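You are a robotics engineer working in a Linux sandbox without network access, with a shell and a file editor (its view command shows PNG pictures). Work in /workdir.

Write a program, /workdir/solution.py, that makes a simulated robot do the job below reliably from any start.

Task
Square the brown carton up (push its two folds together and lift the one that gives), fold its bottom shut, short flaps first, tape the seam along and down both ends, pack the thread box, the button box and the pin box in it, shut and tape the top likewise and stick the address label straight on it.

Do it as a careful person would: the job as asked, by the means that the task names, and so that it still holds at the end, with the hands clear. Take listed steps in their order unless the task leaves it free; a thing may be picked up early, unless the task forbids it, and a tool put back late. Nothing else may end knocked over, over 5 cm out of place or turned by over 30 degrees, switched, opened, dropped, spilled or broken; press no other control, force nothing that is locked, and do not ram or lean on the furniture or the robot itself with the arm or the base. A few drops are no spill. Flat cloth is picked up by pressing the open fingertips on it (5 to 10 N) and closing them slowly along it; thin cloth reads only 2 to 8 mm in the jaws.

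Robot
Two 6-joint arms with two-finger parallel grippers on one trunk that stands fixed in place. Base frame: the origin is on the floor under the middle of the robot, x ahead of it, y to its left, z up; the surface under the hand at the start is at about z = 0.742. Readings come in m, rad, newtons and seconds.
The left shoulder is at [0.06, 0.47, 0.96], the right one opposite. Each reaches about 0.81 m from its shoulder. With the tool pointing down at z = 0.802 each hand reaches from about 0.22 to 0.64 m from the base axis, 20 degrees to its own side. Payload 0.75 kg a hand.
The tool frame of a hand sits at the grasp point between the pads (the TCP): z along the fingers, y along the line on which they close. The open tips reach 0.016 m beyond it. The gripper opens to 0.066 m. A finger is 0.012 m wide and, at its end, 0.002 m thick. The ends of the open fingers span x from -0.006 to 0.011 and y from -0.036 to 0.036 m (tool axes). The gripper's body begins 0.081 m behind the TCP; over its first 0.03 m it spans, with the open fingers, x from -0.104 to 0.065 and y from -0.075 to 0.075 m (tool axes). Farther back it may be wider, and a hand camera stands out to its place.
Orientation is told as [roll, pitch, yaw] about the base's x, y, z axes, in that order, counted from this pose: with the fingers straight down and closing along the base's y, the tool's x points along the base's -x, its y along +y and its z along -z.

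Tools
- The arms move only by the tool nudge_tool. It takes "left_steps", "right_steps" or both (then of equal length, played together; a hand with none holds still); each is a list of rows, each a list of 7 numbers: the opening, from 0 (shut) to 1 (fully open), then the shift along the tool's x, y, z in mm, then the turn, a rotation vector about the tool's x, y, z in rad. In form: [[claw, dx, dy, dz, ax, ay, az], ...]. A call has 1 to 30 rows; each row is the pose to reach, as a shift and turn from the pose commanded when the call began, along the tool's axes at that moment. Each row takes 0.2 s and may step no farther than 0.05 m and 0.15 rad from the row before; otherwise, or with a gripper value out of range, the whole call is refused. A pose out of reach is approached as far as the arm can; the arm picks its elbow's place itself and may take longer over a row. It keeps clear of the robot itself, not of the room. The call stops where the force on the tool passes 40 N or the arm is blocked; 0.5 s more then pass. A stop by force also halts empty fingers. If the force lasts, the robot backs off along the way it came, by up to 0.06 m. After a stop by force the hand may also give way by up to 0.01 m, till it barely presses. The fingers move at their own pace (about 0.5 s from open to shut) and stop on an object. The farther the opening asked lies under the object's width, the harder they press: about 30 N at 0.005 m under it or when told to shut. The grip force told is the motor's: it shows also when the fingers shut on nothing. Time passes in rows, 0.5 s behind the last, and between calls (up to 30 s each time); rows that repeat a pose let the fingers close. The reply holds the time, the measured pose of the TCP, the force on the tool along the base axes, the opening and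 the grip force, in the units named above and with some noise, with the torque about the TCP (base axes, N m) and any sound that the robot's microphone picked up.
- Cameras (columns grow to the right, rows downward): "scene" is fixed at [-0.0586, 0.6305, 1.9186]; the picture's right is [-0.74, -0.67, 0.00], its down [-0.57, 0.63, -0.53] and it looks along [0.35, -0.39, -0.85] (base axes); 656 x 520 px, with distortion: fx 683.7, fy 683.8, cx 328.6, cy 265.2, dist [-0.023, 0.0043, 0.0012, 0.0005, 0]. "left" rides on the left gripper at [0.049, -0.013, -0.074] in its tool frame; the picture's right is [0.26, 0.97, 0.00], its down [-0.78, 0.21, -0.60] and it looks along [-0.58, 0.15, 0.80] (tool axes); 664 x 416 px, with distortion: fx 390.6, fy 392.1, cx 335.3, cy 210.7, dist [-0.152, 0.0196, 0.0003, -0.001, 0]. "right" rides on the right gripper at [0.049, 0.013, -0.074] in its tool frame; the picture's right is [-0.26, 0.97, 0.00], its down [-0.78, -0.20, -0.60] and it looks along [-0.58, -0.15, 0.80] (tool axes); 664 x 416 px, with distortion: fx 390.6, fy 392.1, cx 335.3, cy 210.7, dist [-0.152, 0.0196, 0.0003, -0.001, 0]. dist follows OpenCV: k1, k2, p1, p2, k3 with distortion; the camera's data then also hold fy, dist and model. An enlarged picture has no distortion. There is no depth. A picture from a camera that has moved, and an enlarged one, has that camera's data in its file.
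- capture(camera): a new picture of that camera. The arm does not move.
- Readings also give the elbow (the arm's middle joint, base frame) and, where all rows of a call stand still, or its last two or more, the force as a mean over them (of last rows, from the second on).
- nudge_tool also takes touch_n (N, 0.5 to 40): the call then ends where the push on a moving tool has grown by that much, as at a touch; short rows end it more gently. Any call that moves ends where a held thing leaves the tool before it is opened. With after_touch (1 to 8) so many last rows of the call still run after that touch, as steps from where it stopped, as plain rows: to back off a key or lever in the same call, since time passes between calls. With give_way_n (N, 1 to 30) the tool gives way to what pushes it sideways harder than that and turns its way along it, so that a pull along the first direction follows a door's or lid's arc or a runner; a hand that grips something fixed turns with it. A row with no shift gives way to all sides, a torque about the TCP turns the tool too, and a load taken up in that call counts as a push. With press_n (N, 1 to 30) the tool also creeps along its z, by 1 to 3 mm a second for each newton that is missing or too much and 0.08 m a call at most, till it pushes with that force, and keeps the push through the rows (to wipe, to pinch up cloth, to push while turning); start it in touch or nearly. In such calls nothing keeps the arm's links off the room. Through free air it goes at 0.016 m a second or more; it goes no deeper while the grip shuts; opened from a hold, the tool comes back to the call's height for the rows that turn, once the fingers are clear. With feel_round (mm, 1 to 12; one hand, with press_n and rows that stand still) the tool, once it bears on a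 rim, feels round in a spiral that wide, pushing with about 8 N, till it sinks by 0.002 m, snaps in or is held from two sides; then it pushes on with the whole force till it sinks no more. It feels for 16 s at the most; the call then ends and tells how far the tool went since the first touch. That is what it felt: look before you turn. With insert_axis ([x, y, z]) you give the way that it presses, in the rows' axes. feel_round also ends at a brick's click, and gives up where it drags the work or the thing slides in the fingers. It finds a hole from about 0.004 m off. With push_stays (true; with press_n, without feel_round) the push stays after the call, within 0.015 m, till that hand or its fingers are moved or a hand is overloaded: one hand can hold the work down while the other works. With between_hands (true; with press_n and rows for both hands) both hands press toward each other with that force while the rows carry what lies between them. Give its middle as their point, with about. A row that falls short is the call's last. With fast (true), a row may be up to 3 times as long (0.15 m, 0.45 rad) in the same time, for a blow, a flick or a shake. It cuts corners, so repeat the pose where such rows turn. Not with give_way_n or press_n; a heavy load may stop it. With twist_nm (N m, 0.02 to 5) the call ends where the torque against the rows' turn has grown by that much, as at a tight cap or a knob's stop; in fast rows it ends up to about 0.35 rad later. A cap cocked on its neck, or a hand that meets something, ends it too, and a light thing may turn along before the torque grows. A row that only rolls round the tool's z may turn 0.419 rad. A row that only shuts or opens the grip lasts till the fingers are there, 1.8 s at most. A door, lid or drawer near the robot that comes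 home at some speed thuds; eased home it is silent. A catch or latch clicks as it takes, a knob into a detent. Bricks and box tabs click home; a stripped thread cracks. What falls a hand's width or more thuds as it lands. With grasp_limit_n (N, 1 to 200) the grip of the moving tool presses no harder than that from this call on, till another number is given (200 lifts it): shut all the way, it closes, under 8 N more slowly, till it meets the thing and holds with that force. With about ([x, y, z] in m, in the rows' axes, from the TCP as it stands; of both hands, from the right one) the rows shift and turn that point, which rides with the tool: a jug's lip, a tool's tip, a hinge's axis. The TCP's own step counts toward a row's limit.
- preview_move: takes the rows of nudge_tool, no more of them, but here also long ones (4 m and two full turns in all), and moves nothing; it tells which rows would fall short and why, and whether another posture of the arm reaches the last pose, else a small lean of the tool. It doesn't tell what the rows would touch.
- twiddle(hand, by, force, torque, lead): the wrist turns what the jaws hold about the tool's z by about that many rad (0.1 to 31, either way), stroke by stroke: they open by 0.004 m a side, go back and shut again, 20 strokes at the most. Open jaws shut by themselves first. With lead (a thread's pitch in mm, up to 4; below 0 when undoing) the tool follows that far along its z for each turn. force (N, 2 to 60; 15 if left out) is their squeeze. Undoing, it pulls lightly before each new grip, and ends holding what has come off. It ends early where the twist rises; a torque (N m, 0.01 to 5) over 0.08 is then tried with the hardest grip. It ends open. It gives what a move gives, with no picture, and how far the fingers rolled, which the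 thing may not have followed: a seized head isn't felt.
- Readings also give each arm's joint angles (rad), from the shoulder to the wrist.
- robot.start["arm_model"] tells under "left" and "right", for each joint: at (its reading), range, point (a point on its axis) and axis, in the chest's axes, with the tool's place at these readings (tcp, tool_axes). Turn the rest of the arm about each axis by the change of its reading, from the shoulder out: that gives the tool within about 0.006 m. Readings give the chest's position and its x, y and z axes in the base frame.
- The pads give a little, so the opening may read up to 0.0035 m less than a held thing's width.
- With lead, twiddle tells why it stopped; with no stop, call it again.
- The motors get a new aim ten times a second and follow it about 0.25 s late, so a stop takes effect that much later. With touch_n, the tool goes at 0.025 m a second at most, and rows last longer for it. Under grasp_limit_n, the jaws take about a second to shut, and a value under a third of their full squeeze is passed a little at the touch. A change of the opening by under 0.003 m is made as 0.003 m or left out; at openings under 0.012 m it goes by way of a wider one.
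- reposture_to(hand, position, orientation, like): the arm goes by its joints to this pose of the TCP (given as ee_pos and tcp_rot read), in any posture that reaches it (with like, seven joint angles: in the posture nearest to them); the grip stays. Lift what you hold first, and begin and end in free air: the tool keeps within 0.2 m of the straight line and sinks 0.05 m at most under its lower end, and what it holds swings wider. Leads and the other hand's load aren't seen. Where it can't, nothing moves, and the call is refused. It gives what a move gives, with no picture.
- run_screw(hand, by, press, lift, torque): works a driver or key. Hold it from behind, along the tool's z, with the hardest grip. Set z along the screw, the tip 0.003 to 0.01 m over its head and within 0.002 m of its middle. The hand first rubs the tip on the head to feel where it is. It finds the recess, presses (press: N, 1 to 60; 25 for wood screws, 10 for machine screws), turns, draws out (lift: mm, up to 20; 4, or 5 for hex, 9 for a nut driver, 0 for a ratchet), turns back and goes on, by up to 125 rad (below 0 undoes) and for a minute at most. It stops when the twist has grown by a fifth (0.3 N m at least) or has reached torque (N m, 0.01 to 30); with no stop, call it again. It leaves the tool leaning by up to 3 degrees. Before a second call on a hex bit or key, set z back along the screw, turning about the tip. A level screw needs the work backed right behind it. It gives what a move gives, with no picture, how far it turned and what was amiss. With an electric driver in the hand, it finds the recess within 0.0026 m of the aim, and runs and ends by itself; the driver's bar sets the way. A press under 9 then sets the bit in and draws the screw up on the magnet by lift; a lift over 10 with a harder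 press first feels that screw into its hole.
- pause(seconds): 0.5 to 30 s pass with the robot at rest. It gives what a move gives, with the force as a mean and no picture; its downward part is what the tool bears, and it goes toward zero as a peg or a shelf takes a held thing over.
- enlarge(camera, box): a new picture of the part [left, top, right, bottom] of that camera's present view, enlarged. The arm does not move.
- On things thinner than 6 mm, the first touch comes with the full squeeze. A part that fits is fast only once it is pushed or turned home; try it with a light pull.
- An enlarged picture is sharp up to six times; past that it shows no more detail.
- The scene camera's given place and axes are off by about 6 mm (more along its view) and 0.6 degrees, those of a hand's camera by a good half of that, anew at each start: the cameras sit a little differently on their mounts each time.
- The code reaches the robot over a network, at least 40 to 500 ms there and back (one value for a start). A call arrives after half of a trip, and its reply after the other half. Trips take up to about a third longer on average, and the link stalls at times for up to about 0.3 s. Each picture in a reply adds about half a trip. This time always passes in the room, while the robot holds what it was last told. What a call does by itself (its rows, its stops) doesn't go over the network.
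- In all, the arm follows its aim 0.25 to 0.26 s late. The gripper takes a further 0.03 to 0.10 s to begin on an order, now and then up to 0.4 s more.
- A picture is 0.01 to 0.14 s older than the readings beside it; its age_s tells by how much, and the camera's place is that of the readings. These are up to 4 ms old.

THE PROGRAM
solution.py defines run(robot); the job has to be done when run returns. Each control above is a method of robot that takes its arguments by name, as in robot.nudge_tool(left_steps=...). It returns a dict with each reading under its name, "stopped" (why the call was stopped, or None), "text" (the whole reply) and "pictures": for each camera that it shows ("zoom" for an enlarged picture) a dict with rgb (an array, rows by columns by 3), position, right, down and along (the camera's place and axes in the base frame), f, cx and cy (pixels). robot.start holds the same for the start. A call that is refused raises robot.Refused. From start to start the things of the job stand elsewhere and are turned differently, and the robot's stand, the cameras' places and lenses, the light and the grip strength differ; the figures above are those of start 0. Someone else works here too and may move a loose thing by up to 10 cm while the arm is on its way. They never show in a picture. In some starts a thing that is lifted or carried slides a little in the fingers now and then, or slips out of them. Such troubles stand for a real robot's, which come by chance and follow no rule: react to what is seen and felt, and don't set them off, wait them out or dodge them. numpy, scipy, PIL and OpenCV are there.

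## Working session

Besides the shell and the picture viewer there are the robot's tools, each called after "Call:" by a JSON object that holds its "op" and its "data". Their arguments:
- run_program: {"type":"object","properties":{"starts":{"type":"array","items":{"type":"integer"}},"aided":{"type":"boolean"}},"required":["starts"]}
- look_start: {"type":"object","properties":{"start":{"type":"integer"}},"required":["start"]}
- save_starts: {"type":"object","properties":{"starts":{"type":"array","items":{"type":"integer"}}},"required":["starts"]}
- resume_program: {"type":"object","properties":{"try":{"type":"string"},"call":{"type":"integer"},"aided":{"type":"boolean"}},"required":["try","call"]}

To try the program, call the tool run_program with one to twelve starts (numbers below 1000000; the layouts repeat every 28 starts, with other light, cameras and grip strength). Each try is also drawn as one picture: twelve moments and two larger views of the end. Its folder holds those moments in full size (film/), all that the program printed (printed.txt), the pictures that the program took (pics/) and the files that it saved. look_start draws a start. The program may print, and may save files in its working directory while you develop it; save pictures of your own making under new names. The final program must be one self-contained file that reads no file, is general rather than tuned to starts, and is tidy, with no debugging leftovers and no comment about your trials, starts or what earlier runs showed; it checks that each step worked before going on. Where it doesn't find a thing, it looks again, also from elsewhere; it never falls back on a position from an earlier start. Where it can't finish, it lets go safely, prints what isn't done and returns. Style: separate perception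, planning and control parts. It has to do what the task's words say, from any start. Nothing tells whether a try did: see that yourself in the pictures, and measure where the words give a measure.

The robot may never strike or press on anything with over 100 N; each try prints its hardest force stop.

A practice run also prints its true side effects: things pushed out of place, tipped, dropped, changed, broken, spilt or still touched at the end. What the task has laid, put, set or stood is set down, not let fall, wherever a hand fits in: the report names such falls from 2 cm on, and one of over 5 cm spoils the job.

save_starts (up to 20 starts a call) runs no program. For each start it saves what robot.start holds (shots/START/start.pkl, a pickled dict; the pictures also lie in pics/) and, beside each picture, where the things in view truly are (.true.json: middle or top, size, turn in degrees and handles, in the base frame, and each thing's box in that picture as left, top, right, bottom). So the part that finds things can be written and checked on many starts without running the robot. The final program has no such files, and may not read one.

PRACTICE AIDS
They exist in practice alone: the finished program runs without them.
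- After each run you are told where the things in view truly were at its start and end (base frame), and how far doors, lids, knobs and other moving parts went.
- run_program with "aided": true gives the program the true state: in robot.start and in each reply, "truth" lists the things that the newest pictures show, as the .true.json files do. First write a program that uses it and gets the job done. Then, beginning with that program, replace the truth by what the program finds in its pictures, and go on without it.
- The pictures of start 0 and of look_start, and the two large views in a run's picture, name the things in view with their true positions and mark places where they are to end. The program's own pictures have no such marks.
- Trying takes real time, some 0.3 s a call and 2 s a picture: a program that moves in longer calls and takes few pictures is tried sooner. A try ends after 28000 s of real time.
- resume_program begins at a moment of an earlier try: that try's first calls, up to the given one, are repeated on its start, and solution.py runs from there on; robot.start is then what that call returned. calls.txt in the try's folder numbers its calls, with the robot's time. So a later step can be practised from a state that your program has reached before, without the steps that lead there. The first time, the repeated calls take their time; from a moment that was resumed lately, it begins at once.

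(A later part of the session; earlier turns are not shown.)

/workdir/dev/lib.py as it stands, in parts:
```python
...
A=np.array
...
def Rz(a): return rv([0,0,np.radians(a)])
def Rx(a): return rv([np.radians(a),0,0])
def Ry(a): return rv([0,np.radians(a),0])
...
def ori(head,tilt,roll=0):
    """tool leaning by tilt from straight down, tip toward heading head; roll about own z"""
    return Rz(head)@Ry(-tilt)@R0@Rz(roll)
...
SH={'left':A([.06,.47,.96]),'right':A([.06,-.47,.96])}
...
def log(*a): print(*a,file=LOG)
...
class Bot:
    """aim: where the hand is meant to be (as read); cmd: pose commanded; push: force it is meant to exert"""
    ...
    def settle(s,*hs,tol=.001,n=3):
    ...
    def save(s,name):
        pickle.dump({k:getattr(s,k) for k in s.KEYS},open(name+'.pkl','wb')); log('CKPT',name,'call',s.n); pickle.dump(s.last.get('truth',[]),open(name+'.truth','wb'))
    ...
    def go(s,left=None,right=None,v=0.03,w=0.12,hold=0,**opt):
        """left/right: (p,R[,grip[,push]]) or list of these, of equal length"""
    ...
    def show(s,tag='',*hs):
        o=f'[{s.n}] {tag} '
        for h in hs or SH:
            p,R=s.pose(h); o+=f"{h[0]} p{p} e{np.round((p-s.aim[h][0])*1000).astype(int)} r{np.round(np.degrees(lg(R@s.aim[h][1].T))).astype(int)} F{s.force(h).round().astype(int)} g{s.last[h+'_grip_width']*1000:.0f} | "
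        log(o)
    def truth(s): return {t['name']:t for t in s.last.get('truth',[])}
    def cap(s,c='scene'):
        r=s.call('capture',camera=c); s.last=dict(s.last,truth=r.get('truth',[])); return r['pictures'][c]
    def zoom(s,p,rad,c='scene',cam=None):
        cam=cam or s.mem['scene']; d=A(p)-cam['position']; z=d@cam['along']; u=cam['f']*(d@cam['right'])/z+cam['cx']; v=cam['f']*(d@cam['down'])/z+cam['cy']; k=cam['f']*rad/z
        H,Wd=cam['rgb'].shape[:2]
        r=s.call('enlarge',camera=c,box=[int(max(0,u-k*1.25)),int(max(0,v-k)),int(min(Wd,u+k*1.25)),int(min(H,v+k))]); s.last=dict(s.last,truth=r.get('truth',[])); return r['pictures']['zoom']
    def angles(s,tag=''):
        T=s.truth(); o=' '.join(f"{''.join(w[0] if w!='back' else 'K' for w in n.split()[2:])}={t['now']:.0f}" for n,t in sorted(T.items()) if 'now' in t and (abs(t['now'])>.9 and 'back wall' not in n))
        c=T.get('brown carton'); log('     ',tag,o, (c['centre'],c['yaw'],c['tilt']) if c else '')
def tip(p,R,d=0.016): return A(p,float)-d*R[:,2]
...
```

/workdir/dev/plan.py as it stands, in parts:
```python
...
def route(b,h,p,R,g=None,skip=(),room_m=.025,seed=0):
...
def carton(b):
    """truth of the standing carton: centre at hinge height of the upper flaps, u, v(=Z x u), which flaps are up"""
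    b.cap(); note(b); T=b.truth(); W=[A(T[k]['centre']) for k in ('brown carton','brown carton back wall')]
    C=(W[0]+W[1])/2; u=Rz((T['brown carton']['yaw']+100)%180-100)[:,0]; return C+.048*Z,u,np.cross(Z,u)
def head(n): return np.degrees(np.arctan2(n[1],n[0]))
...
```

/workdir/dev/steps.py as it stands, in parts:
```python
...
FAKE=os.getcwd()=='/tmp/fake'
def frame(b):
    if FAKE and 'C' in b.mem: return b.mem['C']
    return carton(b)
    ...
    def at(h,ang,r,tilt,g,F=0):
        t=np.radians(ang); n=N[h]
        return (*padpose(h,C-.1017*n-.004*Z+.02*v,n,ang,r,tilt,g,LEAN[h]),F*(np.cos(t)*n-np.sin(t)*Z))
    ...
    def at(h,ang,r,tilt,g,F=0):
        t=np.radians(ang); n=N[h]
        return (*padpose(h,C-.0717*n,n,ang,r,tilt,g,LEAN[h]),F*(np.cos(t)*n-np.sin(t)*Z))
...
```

```bash
cd /workdir; cat >> dev/steps.py <<'E'
def pack(b,name,su,floor,th0,th1,side,v0,e=.018,dp=.014,pic=True):
    C,u,v=frame(b); b.cap(); t=b.truth()[name]; L,W,Hh=t['size']; c=A(t['centre']); az=head(c-SH['left'])
    hd=az+(t['yaw']-az+90)%180-90; Rb=Rz(hd); R=ori(hd,th0,0); P=tip(c+Rb@[L/2-e,0,Hh/2-dp],R)
    route(b,'left',P+.06*Z,R,1.); b.go(left=(P+.035*Z,R)); b.settle('left'); b.go(left=(P,R),v=.01); b.go(left=(P,R,0),hold=6,grasp_limit_n=12); b.show('gripped','left')
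    b.go(left=(P+.03*Z,R),v=.01); b.go(left=(P+.12*Z,R)); b.mem['boxes'].pop(name)
    oc,oR=R.T@(c-P),R.T@Rb; b.mem['heldleft']=A([[*(oc+oR@[s*(L/2-.025),0,0]),.038] for s in (-1,1)])
    Q=Rz(head(v))@Rx(side)@Ry(-(th1-th0)); cz=floor+np.abs(Q[2])@[L/2,W/2,Hh/2]; c1=C+su*u+v0*v; c1[2]=cz
    R1=Q@oR.T; P1=c1-R1@oc; log(name,'tcp',P1,'fall',cz-floor-Hh/2)
    route(b,'left',P1+.185*Z,R1); b.settle('left')
    def S(tag):
        b.zoom(C,.17) if pic else b.cap(); b.show(tag,'left'); b.angles(); t=b.truth().get(name)
        if t: log('      box uvz',(A([u,v,Z])@(A(t['centre'])-C)*1000).round(),t['yaw'],t['tilt'])
    b.cap('left'); S('over'); b.go(left=(P1+.05*Z,R1),v=.02); b.settle('left'); S('in')
    b.go(left=(P1,R1),v=.006); S('down'); b.go(left=(P1,R1,min(1,(W+.012)/.066)),hold=3); b.mem.pop('heldleft'); b.go(left=(P1+.12*Z,R1),v=.02); b.cap('left'); S('out')
E
cat > solution.py <<'E'
import sys; sys.path.insert(0,'/workdir/dev')
from steps import *
def run(robot):
    b=Bot(robot,'/workdir/runs/048_start15/flipped.pkl')
    if FAKE: b.mem['C']=(A([.42,0,.84]),Rz(-102)[:,0],Rz(-12)[:,0])
    frame(b); route(b,'right',A([.33,-.3,1.0]),ori(0,20,0))
    pack(b,'thread box',.034,.749,5,22,-8,.008)
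    pack(b,'button box',-.034,.749,-12,18,5,.015)
    pack(b,'pin box',0,.783,5,18,0,.018)
    b.save('packed')
E
python dev/fake.py 15; cat /tmp/fake/log.txt | cut -c1-200
```

```text
[288] gripped l p[0.4394 0.295  0.7708] e[-3  1 -5] r[0 1 0] F[1 0 0] g0 | 
thread box tcp [ 0.4471 -0.0366  0.8114] fall 0.01791760178783132Traceback (most recent call last):
  File "/workdir/dev/fake.py", line 43, in <module>
    runpy.run_path('/workdir/solution.py')['run'](Robot(int(sys.argv[1]) if len(sys.argv)>1 else 15)); print('dry run ok')
    ~~~~~~~~~~~~~~~~~~~~~~~~~~~~~~~~~~~~~~~~~~~~~^^^^^^^^^^^^^^^^^^^^^^^^^^^^^^^^^^^^^^^^^^^^^^^^^^^^
  File "/workdir/solution.py", line 7, in run
    pack(b,'thread box',.034,.749,5,22,-8,.008)
    ~~~~^^^^^^^^^^^^^^^^^^^^^^^^^^^^^^^^^^^^^^^
  File "/workdir/dev/steps.py", line 86, in pack
    route(b,'left',P1+.185*Z,R1); b.settle('left')
    ~~~~~^^^^^^^^^^^^^^^^^^^^^^^
  File "/workdir/dev/plan.py", line 54, in route
    if q1 is None or (q1<LO).any() or (q1>HI).any(): raise RuntimeError(f'{h} goal unreachable {p} {q1}')
                                                     ^^^^^^^^^^^^^^^^^^^^^^^^^^^^^^^^^^^^^^^^^^^^^^^^^^^^
RuntimeError: left goal unreachable [ 0.4471 -0.0366  0.9964] None
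```

```bash
cd /workdir; python - <<'E'
s=open('dev/steps.py').read()
s=s.replace("""    route(b,'left',P1+.185*Z,R1); b.settle('left')
""","""    def at(dz,more):
        R=Rz(head(v))@Rx(side)@Ry(-(th1+more-th0))@oR.T; return c1+dz*Z-R@oc,R
    route(b,'left',*at(.19,25)); b.settle('left')
""").replace("b.go(left=(P1+.05*Z,R1),v=.02); b.settle('left'); S('in')","b.go(left=[at(.12,18),at(.05,4)],v=.02); b.settle('left'); S('in')").replace("b.go(left=(P1+.12*Z,R1),v=.02); b.cap('left')","b.go(left=[at(.05,4),at(.12,18)],v=.02); b.cap('left')")
open('dev/steps.py','w').write(s)
E
python dev/fake.py 15; cat /tmp/fake/log.txt | cut -c1-200
```

```text
[288] gripped l p[0.4394 0.295  0.7708] e[-3  1 -5] r[0 1 0] F[1 0 0] g0 | 
thread box tcp [ 0.4471 -0.0366  0.8114] fall 0.01791760178783132
[296] over l p[ 0.4335 -0.0277  1.0163] e[0 5 7] r[0 0 0] F[1 0 0] g0 | 
       Kbf=90 Ktf=1 fbf=90 ftf=1 lbf=90 lw=89 rbf=90 rw=89 ([0.49, -0.015, 0.792], -102.0, 90)
      box uvz [-301.  -71.  -83.] -27.0 0
[301] in l p[ 0.4439 -0.0375  0.872 ] e[-1 -2  9] r[-1 -1  0] F[1 0 0] g0 | 
       Kbf=90 Ktf=1 fbf=90 ftf=1 lbf=90 lw=89 rbf=90 rw=89 ([0.49, -0.015, 0.792], -102.0, 90)
      box uvz [-301.  -71.  -83.] -27.0 0
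[303] down l p[ 0.4483 -0.0371  0.8084] e[ 1 -1 -3] r[0 0 0] F[1 0 0] g0 | 
       Kbf=90 Ktf=1 fbf=90 ftf=1 lbf=90 lw=89 rbf=90 rw=89 ([0.49, -0.015, 0.792], -102.0, 90)
      box uvz [-301.  -71.  -83.] -27.0 0
[307] out l p[ 0.4355 -0.0345  0.9468] e[-2 -1  9] r[-1  0  0] F[1 0 0] g64 | 
       Kbf=90 Ktf=1 fbf=90 ftf=1 lbf=90 lw=89 rbf=90 rw=89 ([0.49, -0.015, 0.792], -102.0, 90)
      box uvz [-301.  -71.  -83.] -27.0 0Traceback (most recent call last):
  File "/workdir/dev/fake.py", line 43, in <module>
    runpy.run_path('/workdir/solution.py')['run'](Robot(int(sys.argv[1]) if len(sys.argv)>1 else 15)); print('dry run ok')
    ~~~~~~~~~~~~~~~~~~~~~~~~~~~~~~~~~~~~~~~~~~~~~^^^^^^^^^^^^^^^^^^^^^^^^^^^^^^^^^^^^^^^^^^^^^^^^^^^^
  File "/workdir/solution.py", line 8, in run
    pack(b,'button box',-.034,.749,-12,18,5,.015)
    ~~~~^^^^^^^^^^^^^^^^^^^^^^^^^^^^^^^^^^^^^^^^^
  File "/workdir/dev/steps.py", line 81, in pack
    route(b,'left',P+.06*Z,R,1.); b.go(left=(P+.035*Z,R)); b.settle('left'); b.go(left=(P,R),v=.01); b.go(left=(P,R,0),hold=6,grasp_limit_n=12); b.show('gripped','left')
    ~~~~~^^^^^^^^^^^^^^^^^^^^^^^
  File "/workdir/dev/plan.py", line 54, in route
    if q1 is None or (q1<LO).any() or (q1>HI).any(): raise RuntimeError(f'{h} goal unreachable {p} {q1}')
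                                                     ^^^^^^^^^^^^^^^^^^^^^^^^^^^^^^^^^^^^^^^^^^^^^^^^^^^^
RuntimeError: left goal unreachable [0.6553 0.2431 0.8337] None
```

```bash
cd /workdir; python - <<'E'
s=open('dev/steps.py').read()
s=s.replace("""    hd=az+(t['yaw']-az+90)%180-90; Rb""","""    hd=az+(t['yaw']-az+90)%180-90+180*(th0<0); Rb""")
open('dev/steps.py','w').write(s)
E
python dev/fake.py 15; grep -v -e Kbf -e uvz /tmp/fake/log.txt | cut -c1-200
```

```text
dry run ok
[288] gripped l p[0.4394 0.295  0.7708] e[-3  1 -5] r[0 1 0] F[1 0 0] g0 | 
thread box tcp [ 0.4471 -0.0366  0.8114] fall 0.01791760178783132
[296] over l p[ 0.4335 -0.0277  1.0163] e[0 5 7] r[0 0 0] F[1 0 0] g0 | 
[301] in l p[ 0.4439 -0.0375  0.872 ] e[-1 -2  9] r[-1 -1  0] F[1 0 0] g0 | 
[303] down l p[ 0.4483 -0.0371  0.8084] e[ 1 -1 -3] r[0 0 0] F[1 0 0] g0 | 
[307] out l p[ 0.4355 -0.0345  0.9468] e[-2 -1  9] r[-1  0  0] F[1 0 0] g64 | 
[316] gripped l p[0.6157 0.2791 0.7679] e[-3 -2 -6] r[0 0 0] F[1 0 0] g0 | 
button box tcp [0.4549 0.0248 0.8137] fall 0.020317407787429756
[325] over l p[0.4445 0.025  1.0004] e[ 3 -2 -7] r[0 0 0] F[1 0 0] g0 | 
[330] in l p[0.452  0.0235 0.8723] e[-1 -2  8] r[-1 -1  0] F[1 0 0] g0 | 
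[332] down l p[0.4561 0.0241 0.8101] e[ 1 -1 -4] r[0 0 0] F[1 0 0] g0 | 
[336] out l p[0.4438 0.0255 0.9442] e[-2 -1  8] r[-1 -1  0] F[1 0 0] g60 | 
[344] gripped l p[0.3847 0.4642 0.7647] e[-3 -1 -3] r[0 0 0] F[1 0 0] g0 | 
pin box tcp [ 0.4501 -0.0064  0.8221] fall 0.007765048798587205
[352] over l p[ 0.4415 -0.0023  1.0233] e[0 2 8] r[-1  0  0] F[1 0 0] g0 | 
[357] in l p[ 0.4479 -0.0077  0.8815] e[-1 -2  9] r[-1 -1  0] F[1 0 0] g0 | 
[359] down l p[ 0.4514 -0.0071  0.819 ] e[ 1 -1 -3] r[0 0 0] F[1 0 0] g0 | 
[363] out l p[ 0.4421 -0.006   0.9536] e[-2 -1  8] r[-1 -1  0] F[1 0 0] g56 | 
CKPT packed call 363
```

```bash
cd /workdir; sed -i 's/-12,18,5,.015/-24,18,5,.015/' solution.py; python dev/fake.py 15; grep tcp /tmp/fake/log.txt
```

```text
dry run ok
thread box tcp [ 0.4471 -0.0366  0.8114] fall 0.01791760178783132
button box tcp [0.4517 0.0252 0.8222] fall 0.025266767644632107
pin box tcp [ 0.4501 -0.0064  0.8221] fall 0.007765048798587205
```

Call:
{"op": "resume_program", "data": {"try": "048_start15", "call": 279, "aided": true}}

```text
start 15: the program crashed; ended at 397 s after 13 calls; force stops 0; side effects: pc thread is still touched; picture: runs/049_start15/film.png
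truly, at the start (base frame, m): brown carton middle [0.463, 0.07, 0.744], turned -90.0 degrees; thread box middle [0.415, 0.301, 0.757], turned -29.0 degrees; brown carton inside top [0.421, 0.07, 0.815], turned -90.0 degrees; button box middle [0.637, 0.262, 0.756], turned -46.0 degrees; pin box middle [0.379, 0.451, 0.753], turned -121.0 degrees; address label middle [0.354, -0.325, 0.815], turned -98.0 degrees; brown carton back bottom flap middle [0.378, -0.07, 0.753], turned to 0.0 degrees (shut 90.0, open 0.0); brown carton left bottom flap middle [0.383, 0.1, 0.75], turned to 0.0 degrees (shut 90.0, open 0.0); brown carton front bottom flap middle [0.379, 0.07, 0.744], turned to 0.0 degrees (shut 90.0, open 0.0); brown carton back wall middle [0.462, -0.07, 0.753], turned to 178.0 degrees (shut 90.0, open 0.0); brown carton left wall middle [0.463, 0.1, 0.75], turned to 2.0 degrees (shut 90.0, open 0.0); brown carton left top flap middle [0.543, 0.099, 0.75], turned to 0.0 degrees (shut 90.0, open 0.0); brown carton back top flap middle [0.546, -0.071, 0.753], turned to 0.0 degrees (shut 90.0, open 0.0); brown carton front top flap middle [0.547, 0.069, 0.744], turned to 0.0 degrees (shut 90.0, open 0.0); label feeder middle [0.386, -0.329, 0.777], turned -98.0 degrees
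truly, at the end (base frame, m): brown carton middle [0.49, -0.015, 0.792], turned -102.0 degrees; thread box middle [0.414, 0.311, 0.877], turned -27.0 degrees; button box middle [0.637, 0.262, 0.756], turned -46.0 degrees; pin box middle [0.379, 0.451, 0.753], turned -121.0 degrees; address label middle [0.354, -0.325, 0.815], turned -98.0 degrees; brown carton left top flap middle [0.441, 0.099, 0.872], turned to 0.0 degrees (shut 90.0, open 0.0); brown carton left wall middle [0.441, 0.099, 0.792], turned to 88.9 degrees (shut 90.0, open 0.0); label feeder middle [0.386, -0.329, 0.777], turned -98.0 degrees; brown carton right top flap middle [0.398, -0.1, 0.872], turned to -0.0 degrees (shut 90.0, open 0.0); brown carton back top flap middle [0.35, 0.013, 0.876], turned to 1.4 degrees (shut 90.0, open 0.0); brown carton right wall middle [0.398, -0.1, 0.792], turned to 88.9 degrees (shut 90.0, open 0.0); brown carton back wall middle [0.349, 0.013, 0.792], turned to 91.1 degrees (shut 90.0, open 0.0); brown carton front top flap middle [0.489, -0.015, 0.876], turned to 1.2 degrees (shut 90.0, open 0.0); brown carton front bottom flap middle [0.455, -0.007, 0.744], turned to 90.2 degrees (shut 90.0, open 0.0); blue tape gun middle [0.587, -0.395, 0.769], turned 105.0 degrees; brown carton right bottom flap middle [0.405, -0.065, 0.748], turned to 89.9 degrees (shut 90.0, open 0.0)
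truly, parts that move: brown carton back bottom flap turns from 90 (shut) to 0 (open) degrees: 0 at the start, 0 to 90.3 on the way, 90.3 at the end; brown carton left bottom flap turns from 90 (shut) to 0 (open) degrees: 0 at the start, 0 to 90 on the way, 89.9 at the end; brown carton front bottom flap turns from 90 (shut) to 0 (open) degrees: 0 at the start, 0 to 90.3 on the way, 90.2 at the end; brown carton back wall turns from 90 (shut) to 0 (open) degrees: 178 at the start, 90.9 to 178 on the way, 91.1 at the end; brown carton left wall turns from 90 (shut) to 0 (open) degrees: 2 at the start, 2 to 89.1 on the way, 88.9 at the end; brown carton left top flap turns from 90 (shut) to 0 (open) degrees: 0 at the start, 0 to 0 on the way, 0 at the end; brown carton back top flap turns from 90 (shut) to 0 (open) degrees: 0 at the start, 0 to 1.4 on the way, 1.4 at the end; brown carton front top flap turns from 90 (shut) to 0 (open) degrees: 0 at the start, 0 to 1.2 on the way, 1.2 at the end
Traceback (most recent call last):
  File "solution.py", line 7, in run
    pack(b,'thread box',.034,.749,5,22,-8,.008)
    ~~~~^^^^^^^^^^^^^^^^^^^^^^^^^^^^^^^^^^^^^^^
  File "/workdir/dev/steps.py", line 88, in pack
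    route(b,'left',*at(.19,25)); b.settle('left')
    ~~~~~^^^^^^^^^^^^^^^^^^^^^^
  File "/workdir/dev/plan.py", line 54, in route
    if q1 is None or (q1<LO).any() or (q1>HI).any(): raise RuntimeError(f'{h} goal unreachable {p} {q1}')
                                                     ^^^^^^^^^^^^^^^^^^^^^^^^^^^^^^^^^^^^^^^^^^^^^^^^^^^^
RuntimeError: left goal unreachable [0.406  0.0315 1.0098] None
```

```bash
cd /workdir; sed -i "s/(T\['brown carton'\]\['yaw'\]+100)%180-100/(T['brown carton']['yaw']+150)%180-150/" dev/plan.py; sed -i "/if FAKE: b.mem/d" solution.py; sed -i "s/^    frame(b); route/    b.mem.pop('C'); frame(b); route/" solution.py; python dev/fake.py 15; grep tcp /tmp/fake/log.txt
```

```text
dry run ok
thread box tcp [ 0.4466 -0.0376  0.8114] fall 0.01791760178783132
button box tcp [0.4512 0.0242 0.8222] fall 0.025266767644632107
pin box tcp [ 0.4496 -0.0074  0.8221] fall 0.007765048798587205
```

Call:
{"op": "resume_program", "data": {"try": "048_start15", "call": 279, "aided": true}}

```text
start 15: the program ran to its end; ended at 490 s after 84 calls; force stops 0; side effects: none; picture: runs/050_start15/film.png
truly, at the start (base frame, m): brown carton middle [0.463, 0.07, 0.744], turned -90.0 degrees; thread box middle [0.415, 0.301, 0.757], turned -29.0 degrees; brown carton inside top [0.421, 0.07, 0.815], turned -90.0 degrees; button box middle [0.637, 0.262, 0.756], turned -46.0 degrees; pin box middle [0.379, 0.451, 0.753], turned -121.0 degrees; address label middle [0.354, -0.325, 0.815], turned -98.0 degrees; brown carton back bottom flap middle [0.378, -0.07, 0.753], turned to 0.0 degrees (shut 90.0, open 0.0); brown carton left bottom flap middle [0.383, 0.1, 0.75], turned to 0.0 degrees (shut 90.0, open 0.0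); brown carton front bottom flap middle [0.379, 0.07, 0.744], turned to 0.0 degrees (shut 90.0, open 0.0); brown carton back wall middle [0.462, -0.07, 0.753], turned to 178.0 degrees (shut 90.0, open 0.0); brown carton left wall middle [0.463, 0.1, 0.75], turned to 2.0 degrees (shut 90.0, open 0.0); brown carton left top flap middle [0.543, 0.099, 0.75], turned to 0.0 degrees (shut 90.0, open 0.0); brown carton back top flap middle [0.546, -0.071, 0.753], turned to 0.0 degrees (shut 90.0, open 0.0); brown carton front top flap middle [0.547, 0.069, 0.744], turned to 0.0 degrees (shut 90.0, open 0.0); label feeder middle [0.386, -0.329, 0.777], turned -98.0 degrees
truly, at the end (base frame, m): brown carton middle [0.491, -0.015, 0.792], turned -102.0 degrees; thread box middle [0.421, -0.072, 0.766], turned -9.0 degrees; pin box middle [0.437, -0.028, 0.77], turned 169.0 degrees; address label middle [0.354, -0.325, 0.815], turned -98.0 degrees; brown carton front top flap middle [0.49, -0.015, 0.876], turned to 1.2 degrees (shut 90.0, open 0.0); brown carton back top flap middle [0.35, 0.013, 0.876], turned to 1.4 degrees (shut 90.0, open 0.0); brown carton right top flap middle [0.398, -0.101, 0.872], turned to -1.1 degrees (shut 90.0, open 0.0); brown carton left top flap middle [0.442, 0.099, 0.872], turned to 0.0 degrees (shut 90.0, open 0.0); brown carton back wall middle [0.35, 0.013, 0.792], turned to 91.1 degrees (shut 90.0, open 0.0); brown carton right wall middle [0.398, -0.1, 0.792], turned to 88.9 degrees (shut 90.0, open 0.0); brown carton left wall middle [0.442, 0.099, 0.792], turned to 88.9 degrees (shut 90.0, open 0.0); brown carton right bottom flap middle [0.406, -0.065, 0.748], turned to 89.9 degrees (shut 90.0, open 0.0); brown carton back bottom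 flap middle [0.385, 0.006, 0.744], turned to 90.2 degrees (shut 90.0, open 0.0); label feeder middle [0.386, -0.329, 0.777], turned -98.0 degrees; blue tape gun middle [0.587, -0.395, 0.769], turned 105.0 degrees; carton leaflet middle [0.849, 0.067, 0.873], turned -98.0 degrees
truly, parts that move: brown carton back bottom flap turns from 90 (shut) to 0 (open) degrees: 0 at the start, 0 to 90.3 on the way, 90.2 at the end; brown carton left bottom flap turns from 90 (shut) to 0 (open) degrees: 0 at the start, 0 to 89.9 on the way, 89.9 at the end; brown carton front bottom flap turns from 90 (shut) to 0 (open) degrees: 0 at the start, 0 to 90.2 on the way, 90.2 at the end; brown carton back wall turns from 90 (shut) to 0 (open) degrees: 178 at the start, 91.1 to 178 on the way, 91.1 at the end; brown carton left wall turns from 90 (shut) to 0 (open) degrees: 2 at the start, 2 to 88.9 on the way, 88.9 at the end; brown carton left top flap turns from 90 (shut) to 0 (open) degrees: 0 at the start, 0 to 0 on the way, 0 at the end; brown carton back top flap turns from 90 (shut) to 0 (open) degrees: 0 at the start, 0 to 1.4 on the way, 1.4 at the end; brown carton front top flap turns from 90 (shut) to 0 (open) degrees: 0 at the start, 0 to 1.2 on the way, 1.2 at the end
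```

```bash
cd /workdir; dev/L 170; dev/V 6 .45 . 30
```

```text
/workdir/runs/050_start15
[290] gripped l p[0.4406 0.2968 0.773 ] e[-2  3 -3] r[0 0 0] F[-5  2  5] g51 | 
thread box tcp [ 0.4466 -0.0376  0.8114] fall 0.01791760178783132
[296] over l p[ 0.4333 -0.0327  1.0099] e[0 1 0] r[0 0 0] F[-8 14 -3] g51 | 
       Kbf=90 Ktf=1 fbf=90 ftf=1 lw=89 rbf=90 rw=89 ([0.49, -0.015, 0.792], -102.0, 90)
      box uvz [ 41.   6. 141.] -5.0 44
[301] in l p[ 0.4444 -0.0376  0.8626] e[ 0 -1 -1] r[0 0 0] F[ 2 -3 -3] g51 | 
       Kbf=90 Ktf=1 fbf=90 ftf=1 lw=89 rbf=90 rw=89 ([0.49, -0.015, 0.792], -102.0, 90)
      box uvz [39.  8. -3.] -9.0 24
[303] down l p[ 0.443  -0.0546  0.834 ] e[ -4 -17  23] r[-3 -2  0] F[-8  9 14] g51 | 
       Kbf=90 Ktf=1 fbf=90 ftf=1 lw=89 rbf=90 rw=89 ([0.489, -0.018, 0.797], -102.0, 90)
      box uvz [ 57.   9. -31.] -9.0 23
[307] out l p[ 0.4346 -0.0385  0.9352] e[-3 -4 -3] r[0 0 0] F[  9 -17  -2] g64 | 
       Kbf=90 Ktf=1 fbf=90 ftf=1 lbf=90 lw=89 rbf=90 rtf=-1 rw=89 ([0.49, -0.015, 0.792], -102.0, 90)
      box uvz [ 60.  15. -74.] -8.0 0
[316] gripped l p[0.6153 0.2853 0.7682] e[-1  2 -4] r[0 0 1] F[-8  2  4] g47 | 
button box tcp [0.4512 0.0242 0.8222] fall 0.025266767644632107
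[324] over l p[0.4367 0.0277 1.0135] e[0 1 0] r[0 0 1] F[ 2 -3 -7] g47 | 
       Kbf=90 Ktf=1 fbf=90 ftf=1 lw=89 rbf=90 rtf=-1 rw=89 ([0.49, -0.015, 0.792], -102.0, 90)
      box uvz [-27.   9. 141.] 157.0 70
[329] in l p[0.4487 0.0246 0.8715] e[ 0  0 -1] r[0 0 0] F[ 11 -17  -2] g47 | 
       Kbf=90 Ktf=1 fbf=90 ftf=1 lw=89 rbf=90 rtf=-1 rw=89 ([0.49, -0.015, 0.792], -102.0, 90)
      box uvz [-30.  10.  -2.] 163.0 49
[331] down l p[0.4527 0.0216 0.8218] e[ 1 -3  0] r[0 0 0] F[-10  15   1] g47 | 
       Kbf=90 Ktf=1 fbf=90 ftf=1 lw=89 rbf=90 rtf=-1 rw=89 ([0.49, -0.015, 0.792], -102.0, 90)
      box uvz [-26.  13. -50.] 164.0 46
[335] out l p[0.44   0.0262 0.9427] e[-1  0 -1] r[0 0 0] F[  9 -14  -1] g60 | 
       Kbf=90 Ktf=1 fbf=90 ftf=1 lw=89 rbf=90 rtf=-1 rw=89 ([0.491, -0.015, 0.792], -102.0, 90)
      box uvz [-22.  27. -76.] 164.0 6
[344] gripped l p[0.3848 0.4654 0.7638] e[-3  0 -4] r[0 0 0] F[-3  1  5] g43 | 
pin box tcp [ 0.4506 -0.0074  0.8221] fall 0.007765048798587205
[352] over l p[ 0.4424 -0.005   1.0163] e[0 1 1] r[0 0 0] F[ 10 -18   1] g43 | 
       Kbf=90 Ktf=1 fbf=90 ftf=1 lw=89 rbf=90 rtf=-1 rw=89 ([0.491, -0.015, 0.792], -102.0, 90)
      box uvz [  7.  16. 161.] 169.0 39
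[357] in l p[ 0.4478 -0.0061  0.8704] e[-2  1 -3] r[0 0 0] F[ 0 -2 -2] g43 | 
       Kbf=90 Ktf=1 fbf=90 ftf=1 lw=89 rbf=90 rtf=-1 rw=89 ([0.491, -0.015, 0.792], -102.0, 90)
      box uvz [ 4. 18. 16.] 168.0 18
[359] down l p[ 0.4518 -0.0079  0.8283] e[1 0 6] r[-1  0 -1] F[-12  17   1] g43 | 
       Kbf=90 Ktf=1 fbf=90 ftf=1 lw=89 rbf=90 rtf=-1 rw=89 ([0.491, -0.015, 0.792], -102.0, 90)
      box uvz [  5.  21. -25.] 168.0 14
[363] out l p[ 0.4414 -0.0062  0.9459] e[-3  0  1] r[0 0 0] F[  9 -18   0] g56 | 
       Kbf=90 Ktf=1 fbf=90 ftf=1 lw=89 rbf=90 rtf=-1 rw=89 ([0.491, -0.015, 0.792], -102.0, 90)
      box uvz [ 23.  22. -70.] 169.0 77
CKPT packed call 363
```

View /workdir/view/a.png

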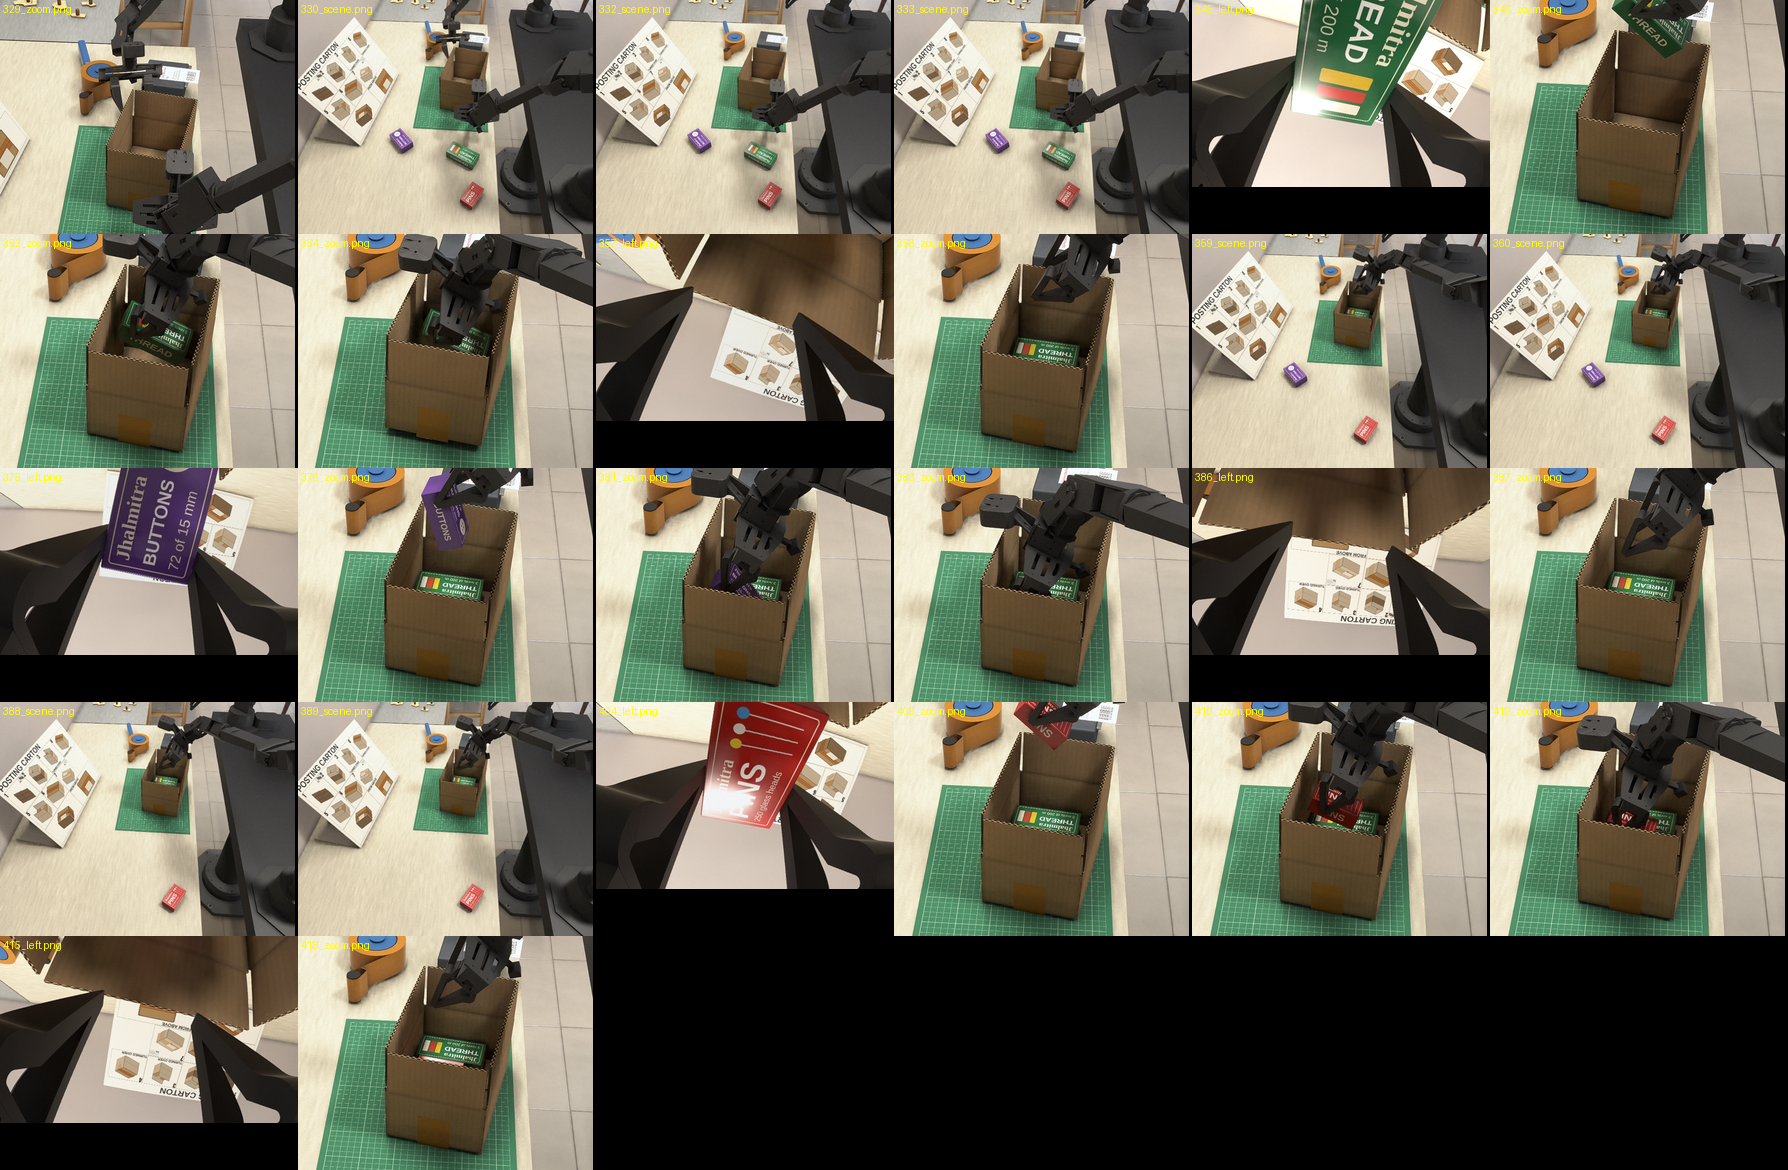

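```bash
cd /workdir
for n in 044 045 046; do tail -n +3 runs/${n}_start15/solution.py; done; cut -c1-200 runs/046_start15/log.txt | grep -v Kbf | head -40
```

```text
def run(robot):
    b=Bot(robot,'/workdir/runs/040_start15/near.pkl'); C,u,v=b.mem['C']; w=head(v); hold_gun(b,b.mem['gR'],b.mem['gp'])
    def at(s,z,be,F=(0,0)): return (*gun_at(b,C+s*u+z*Z,w,be),0,F[0]*u+F[1]*Z)
    def look(): b.zoom(C-.03*u,.17)
    def G(tag,L,pic=0,n=None,**k):
        b.go(right=L,v=.006,w=.05,**k)
        if n is not None: b.trim('right',n)
        gun_state(b,tag); b.save(tag)
        if pic: look()
    b.go(left=(None,None,1,-16*Z))
    G('wall',[at(.118,-.05,88),at(.116,-.05,88,(-7,0)),at(.116,-.002,88,(-7,0))],hold=2)
    G('in',[at(.113,.009,88,(-4,0)),at(.105,.019,86,(-2,0)),at(.097,.016,84,(-1,-4)),at(.09,.014,82,(0,-12))])
    G('top',[at(.02,.014,80,(0,-12))])
    b.go(left=(None,None,1,0*Z)); b.by('left',.06*Z)
    R=within('left',C+.055*v+.05*Z,ori(head(-v),40,-90)); P=tip(C+.055*v+.003*Z,R)
    route(b,'left',P+.05*Z,R,0); b.settle('left'); b.go(left=[(P+.02*Z,R,0,0*Z),(P,R,0,-5*Z),(P,R,0,-16*Z)],v=.01)
    G('far',[at(-.09,.014,70,(0,-12))])
    G('turn',[at(-.09,.014,30,(0,-6))]); b.cap('left')
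    G('round',[at(-.102,.014,30,(0,-6)),at(-.112,.009,30,(0,-4)),at(-.116,-.002,30,(3,-1)),at(-.116,-.01,30,(7,0))])
    G('down',[at(-.116,-.05,30,(7,0))])
    for be in (45,60,75):
        G(f'cut{be}',[at(-.116-max(0,be-48)*.0004,-.05,be,(4,0))])
    G('away',[at(-.15,-.05,70)]); G('up',[at(-.135,.03,75)])
    b.go(left=(None,None,0,0*Z)); b.by('left',.06*Z); route(b,'left',A([.35,.4,1.0]),R0); put_gun(b); look(); b.save('put')
    view(b,'right',C+.1*u-.03*Z,-u-.8*Z,.2,1.)
def run(robot):
    b=Bot(robot,'/workdir/runs/044_start15/wall.pkl'); C,u,v=b.mem['C']; w=head(v); hold_gun(b,b.mem['gR'],b.mem['gp'])
    def at(s,z,be,F=(0,0)): return (*gun_at(b,C+s*u+z*Z,w,be),0,F[0]*u+F[1]*Z)
    def look(): b.zoom(C-.03*u,.17)
    def G(tag,L,pic=0,n=None,**k):
        b.go(right=L,v=.006,w=.05,**k)
        if n is not None: b.trim('right',n)
        gun_state(b,tag); b.save(tag)
        if pic: look()
    G('corner',[at(.115,.008,88,(-4,0)),at(.112,.022,86,(-1,0))])
    G('in',[at(.088,.022,84)])
    G('press',[at(.085,.014,82,(0,-12))])
    G('top',[at(.02,.014,80,(0,-12))])
    b.go(left=(None,None,1,0*Z)); b.by('left',.06*Z)
    R=within('left',C+.055*v+.05*Z,ori(head(-v),40,-90)); P=tip(C+.055*v+.003*Z,R)
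    route(b,'left',P+.05*Z,R,0); b.settle('left'); b.go(left=[(P+.02*Z,R,0,0*Z),(P,R,0,-5*Z),(P,R,0,-16*Z)],v=.01)
    G('far',[at(-.09,.014,70,(0,-12))])
    G('turn',[at(-.09,.016,35,(0,-2))]); b.cap('left')
    G('round',[at(-.1,.018,35),at(-.122,.014,35),at(-.122,-.012,35)],n=0*Z)
    G('down',[at(-.116,-.012,35,(7,0)),at(-.116,-.05,35,(7,0))])
    for be in (45,60,75):
        G(f'cut{be}',[at(-.116-max(0,be-48)*.0004,-.05,be,(4,0))])
    G('away',[at(-.15,-.05,70)]); G('up',[at(-.135,.03,75)])
    b.go(left=(None,None,0,0*Z)); b.by('left',.06*Z); route(b,'left',A([.35,.4,1.0]),R0); G('back',[at(-.1,.05,70),at(.1,.05,60)],1)
def run(robot):
    b=Bot(robot,'/workdir/runs/045_start15/turn.pkl'); C,u,v=b.mem['C']; w=head(v); hold_gun(b,b.mem['gR'],b.mem['gp'])
    def at(s,z,be,F=(0,0)): return (*gun_at(b,C+s*u+z*Z,w,be),0,F[0]*u+F[1]*Z)
    def look(): b.zoom(C-.03*u,.17)
    def G(tag,L,pic=0,n=None,**k):
        b.go(right=L,v=.006,w=.05,**k)
        if n is not None: b.trim('right',n)
        gun_state(b,tag); b.save(tag)
        if pic: look()
    G('a',[at(-.104,.013,27,(0,-6))])
    G('b',[at(-.111,.007,25,(3,-5))])
    G('c',[at(-.114,-.006,22,(6,-3))])
    G('d',[at(-.114,-.02,20,(7,0))])
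    G('e',[at(-.114,-.035,20,(7,0))])
    G('down',[at(-.114,-.05,20,(7,0))])
    for be in (26,32,38,44,50,56):
        G(f'cut{be}',[at(-.114,-.05,be,(6,0))])
    G('away',[at(-.135,-.05,56)]); G('up',[at(-.135,.03,75)])
    b.go(left=(None,None,0,0*Z)); b.by('left',.06*Z); route(b,'left',A([.35,.4,1.0]),R0); G('back',[at(-.1,.05,70),at(.1,.05,60)],1)
[214] a r p[0.205  0.1264 1.0314] e[-4  0 -9] r[ 1  1 -1] F[  3 -24  -6] g22 | 
      roller uvz [-116.   -3.    0.] inhand [ 1. -0. -1.] axis [-1. -1.] beta 30.0 []
CKPT a call 214
[216] b r p[0.2028 0.1313 1.0247] e[ 3 -1 -4] r[ 1  0 -1] F[  0 -15  -3] g22 | 
      roller uvz [-117.   -0.   -2.] inhand [ 1.  0. -2.] axis [-2. -2.] beta 28.0 []
CKPT b call 216
   ! 217 ['heard: rip']
[218] c r p[0.2018 0.135  1.0082] e[ 9 -2  1] r[ 3  0 -2] F[-2 -6 -2] g22 | 
      roller uvz [-117.    3.  -16.] inhand [ 1. -0. -4.] axis [-3. -3.] beta 27.0 []
CKPT c call 218
   ! 219 ['heard: rip']
[220] d r p[0.1982 0.1365 0.9876] e[ 9 -3  0] r[ 2 -1 -2] F[ -1 -18  -3] g22 | 
      roller uvz [-116.    1.  -30.] inhand [ 1. -0. -4.] axis [-3. -3.] beta 25.0 []
CKPT d call 220
   ! 221 ['heard: rip']
[222] e r p[0.1975 0.1372 0.9686] e[ 8 -2 -4] r[ 1 -1 -2] F[-6 12 -4] g22 | 
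      roller uvz [-118.    2.  -49.] inhand [ 0. -0. -5.] axis [-2. -2.] beta 25.0 []
CKPT e call 222
[224] down r p[0.198  0.1372 0.9594] e[ 8 -2  2] r[ 1 -1 -1] F[-4 -5 -2] g22 | 
      roller uvz [-116.    3.  -56.] inhand [ 0.  0. -5.] axis [-1. -2.] beta 24.0 []
CKPT down call 224
[226] cut26 r p[0.2094 0.1319 0.9714] e[10 -1 -3] r[ 1 -1 -2] F[-4 18 -9] g22 | 
      roller uvz [-116.    4.  -62.] inhand [ 0.  0. -5.] axis [-2. -2.] beta 30.0 []
CKPT cut26 call 226
[228] cut32 r p[0.2209 0.1238 0.987 ] e[11 -2 -4] r[ 1 -1 -2] F[-4 20 -8] g22 | 
      roller uvz [-116.    2.  -62.] inhand [-0. -0. -5.] axis [-2. -1.] beta 36.0 []
CKPT cut32 call 228
[230] cut38 r p[0.2335 0.1145 1.0013] e[11 -4 -4] r[ 1 -1 -2] F[-4 24 -7] g22 | 
      roller uvz [-116.    2.  -62.] inhand [-0. -0. -5.] axis [-2. -1.] beta 42.0 []
CKPT cut38 call 230
   ! 231 ['heard: snap']
[232] cut44 r p[0.2475 0.1067 1.0142] e[12 -3 -4] r[ 0 -2 -2] F[-1 27 -5] g22 | 
      roller uvz [-117.    3.  -61.] inhand [ 0. -0. -5.] axis [-2. -1.] beta 48.0 []
CKPT cut44 call 232
[234] cut50 r p[0.2598 0.0981 1.0258] e[10 -2 -4] r[ 0 -2 -2] F[-2 25 -2] g22 | 
      roller uvz [-119.    5.  -59.] inhand [-0.  0. -5.] axis [-1. -1.] beta 54.0 []
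CKPT cut50 call 234
[236] cut56 r p[0.2731 0.0882 1.0404] e[ 8 -2  2] r[ 0 -2 -1] F[-2 23 -1] g22 | 
      roller uvz [-121.    4.  -52.] inhand [-0.  0. -5.] axis [-1. -1.] beta 60.0 []
CKPT cut56 call 236
```

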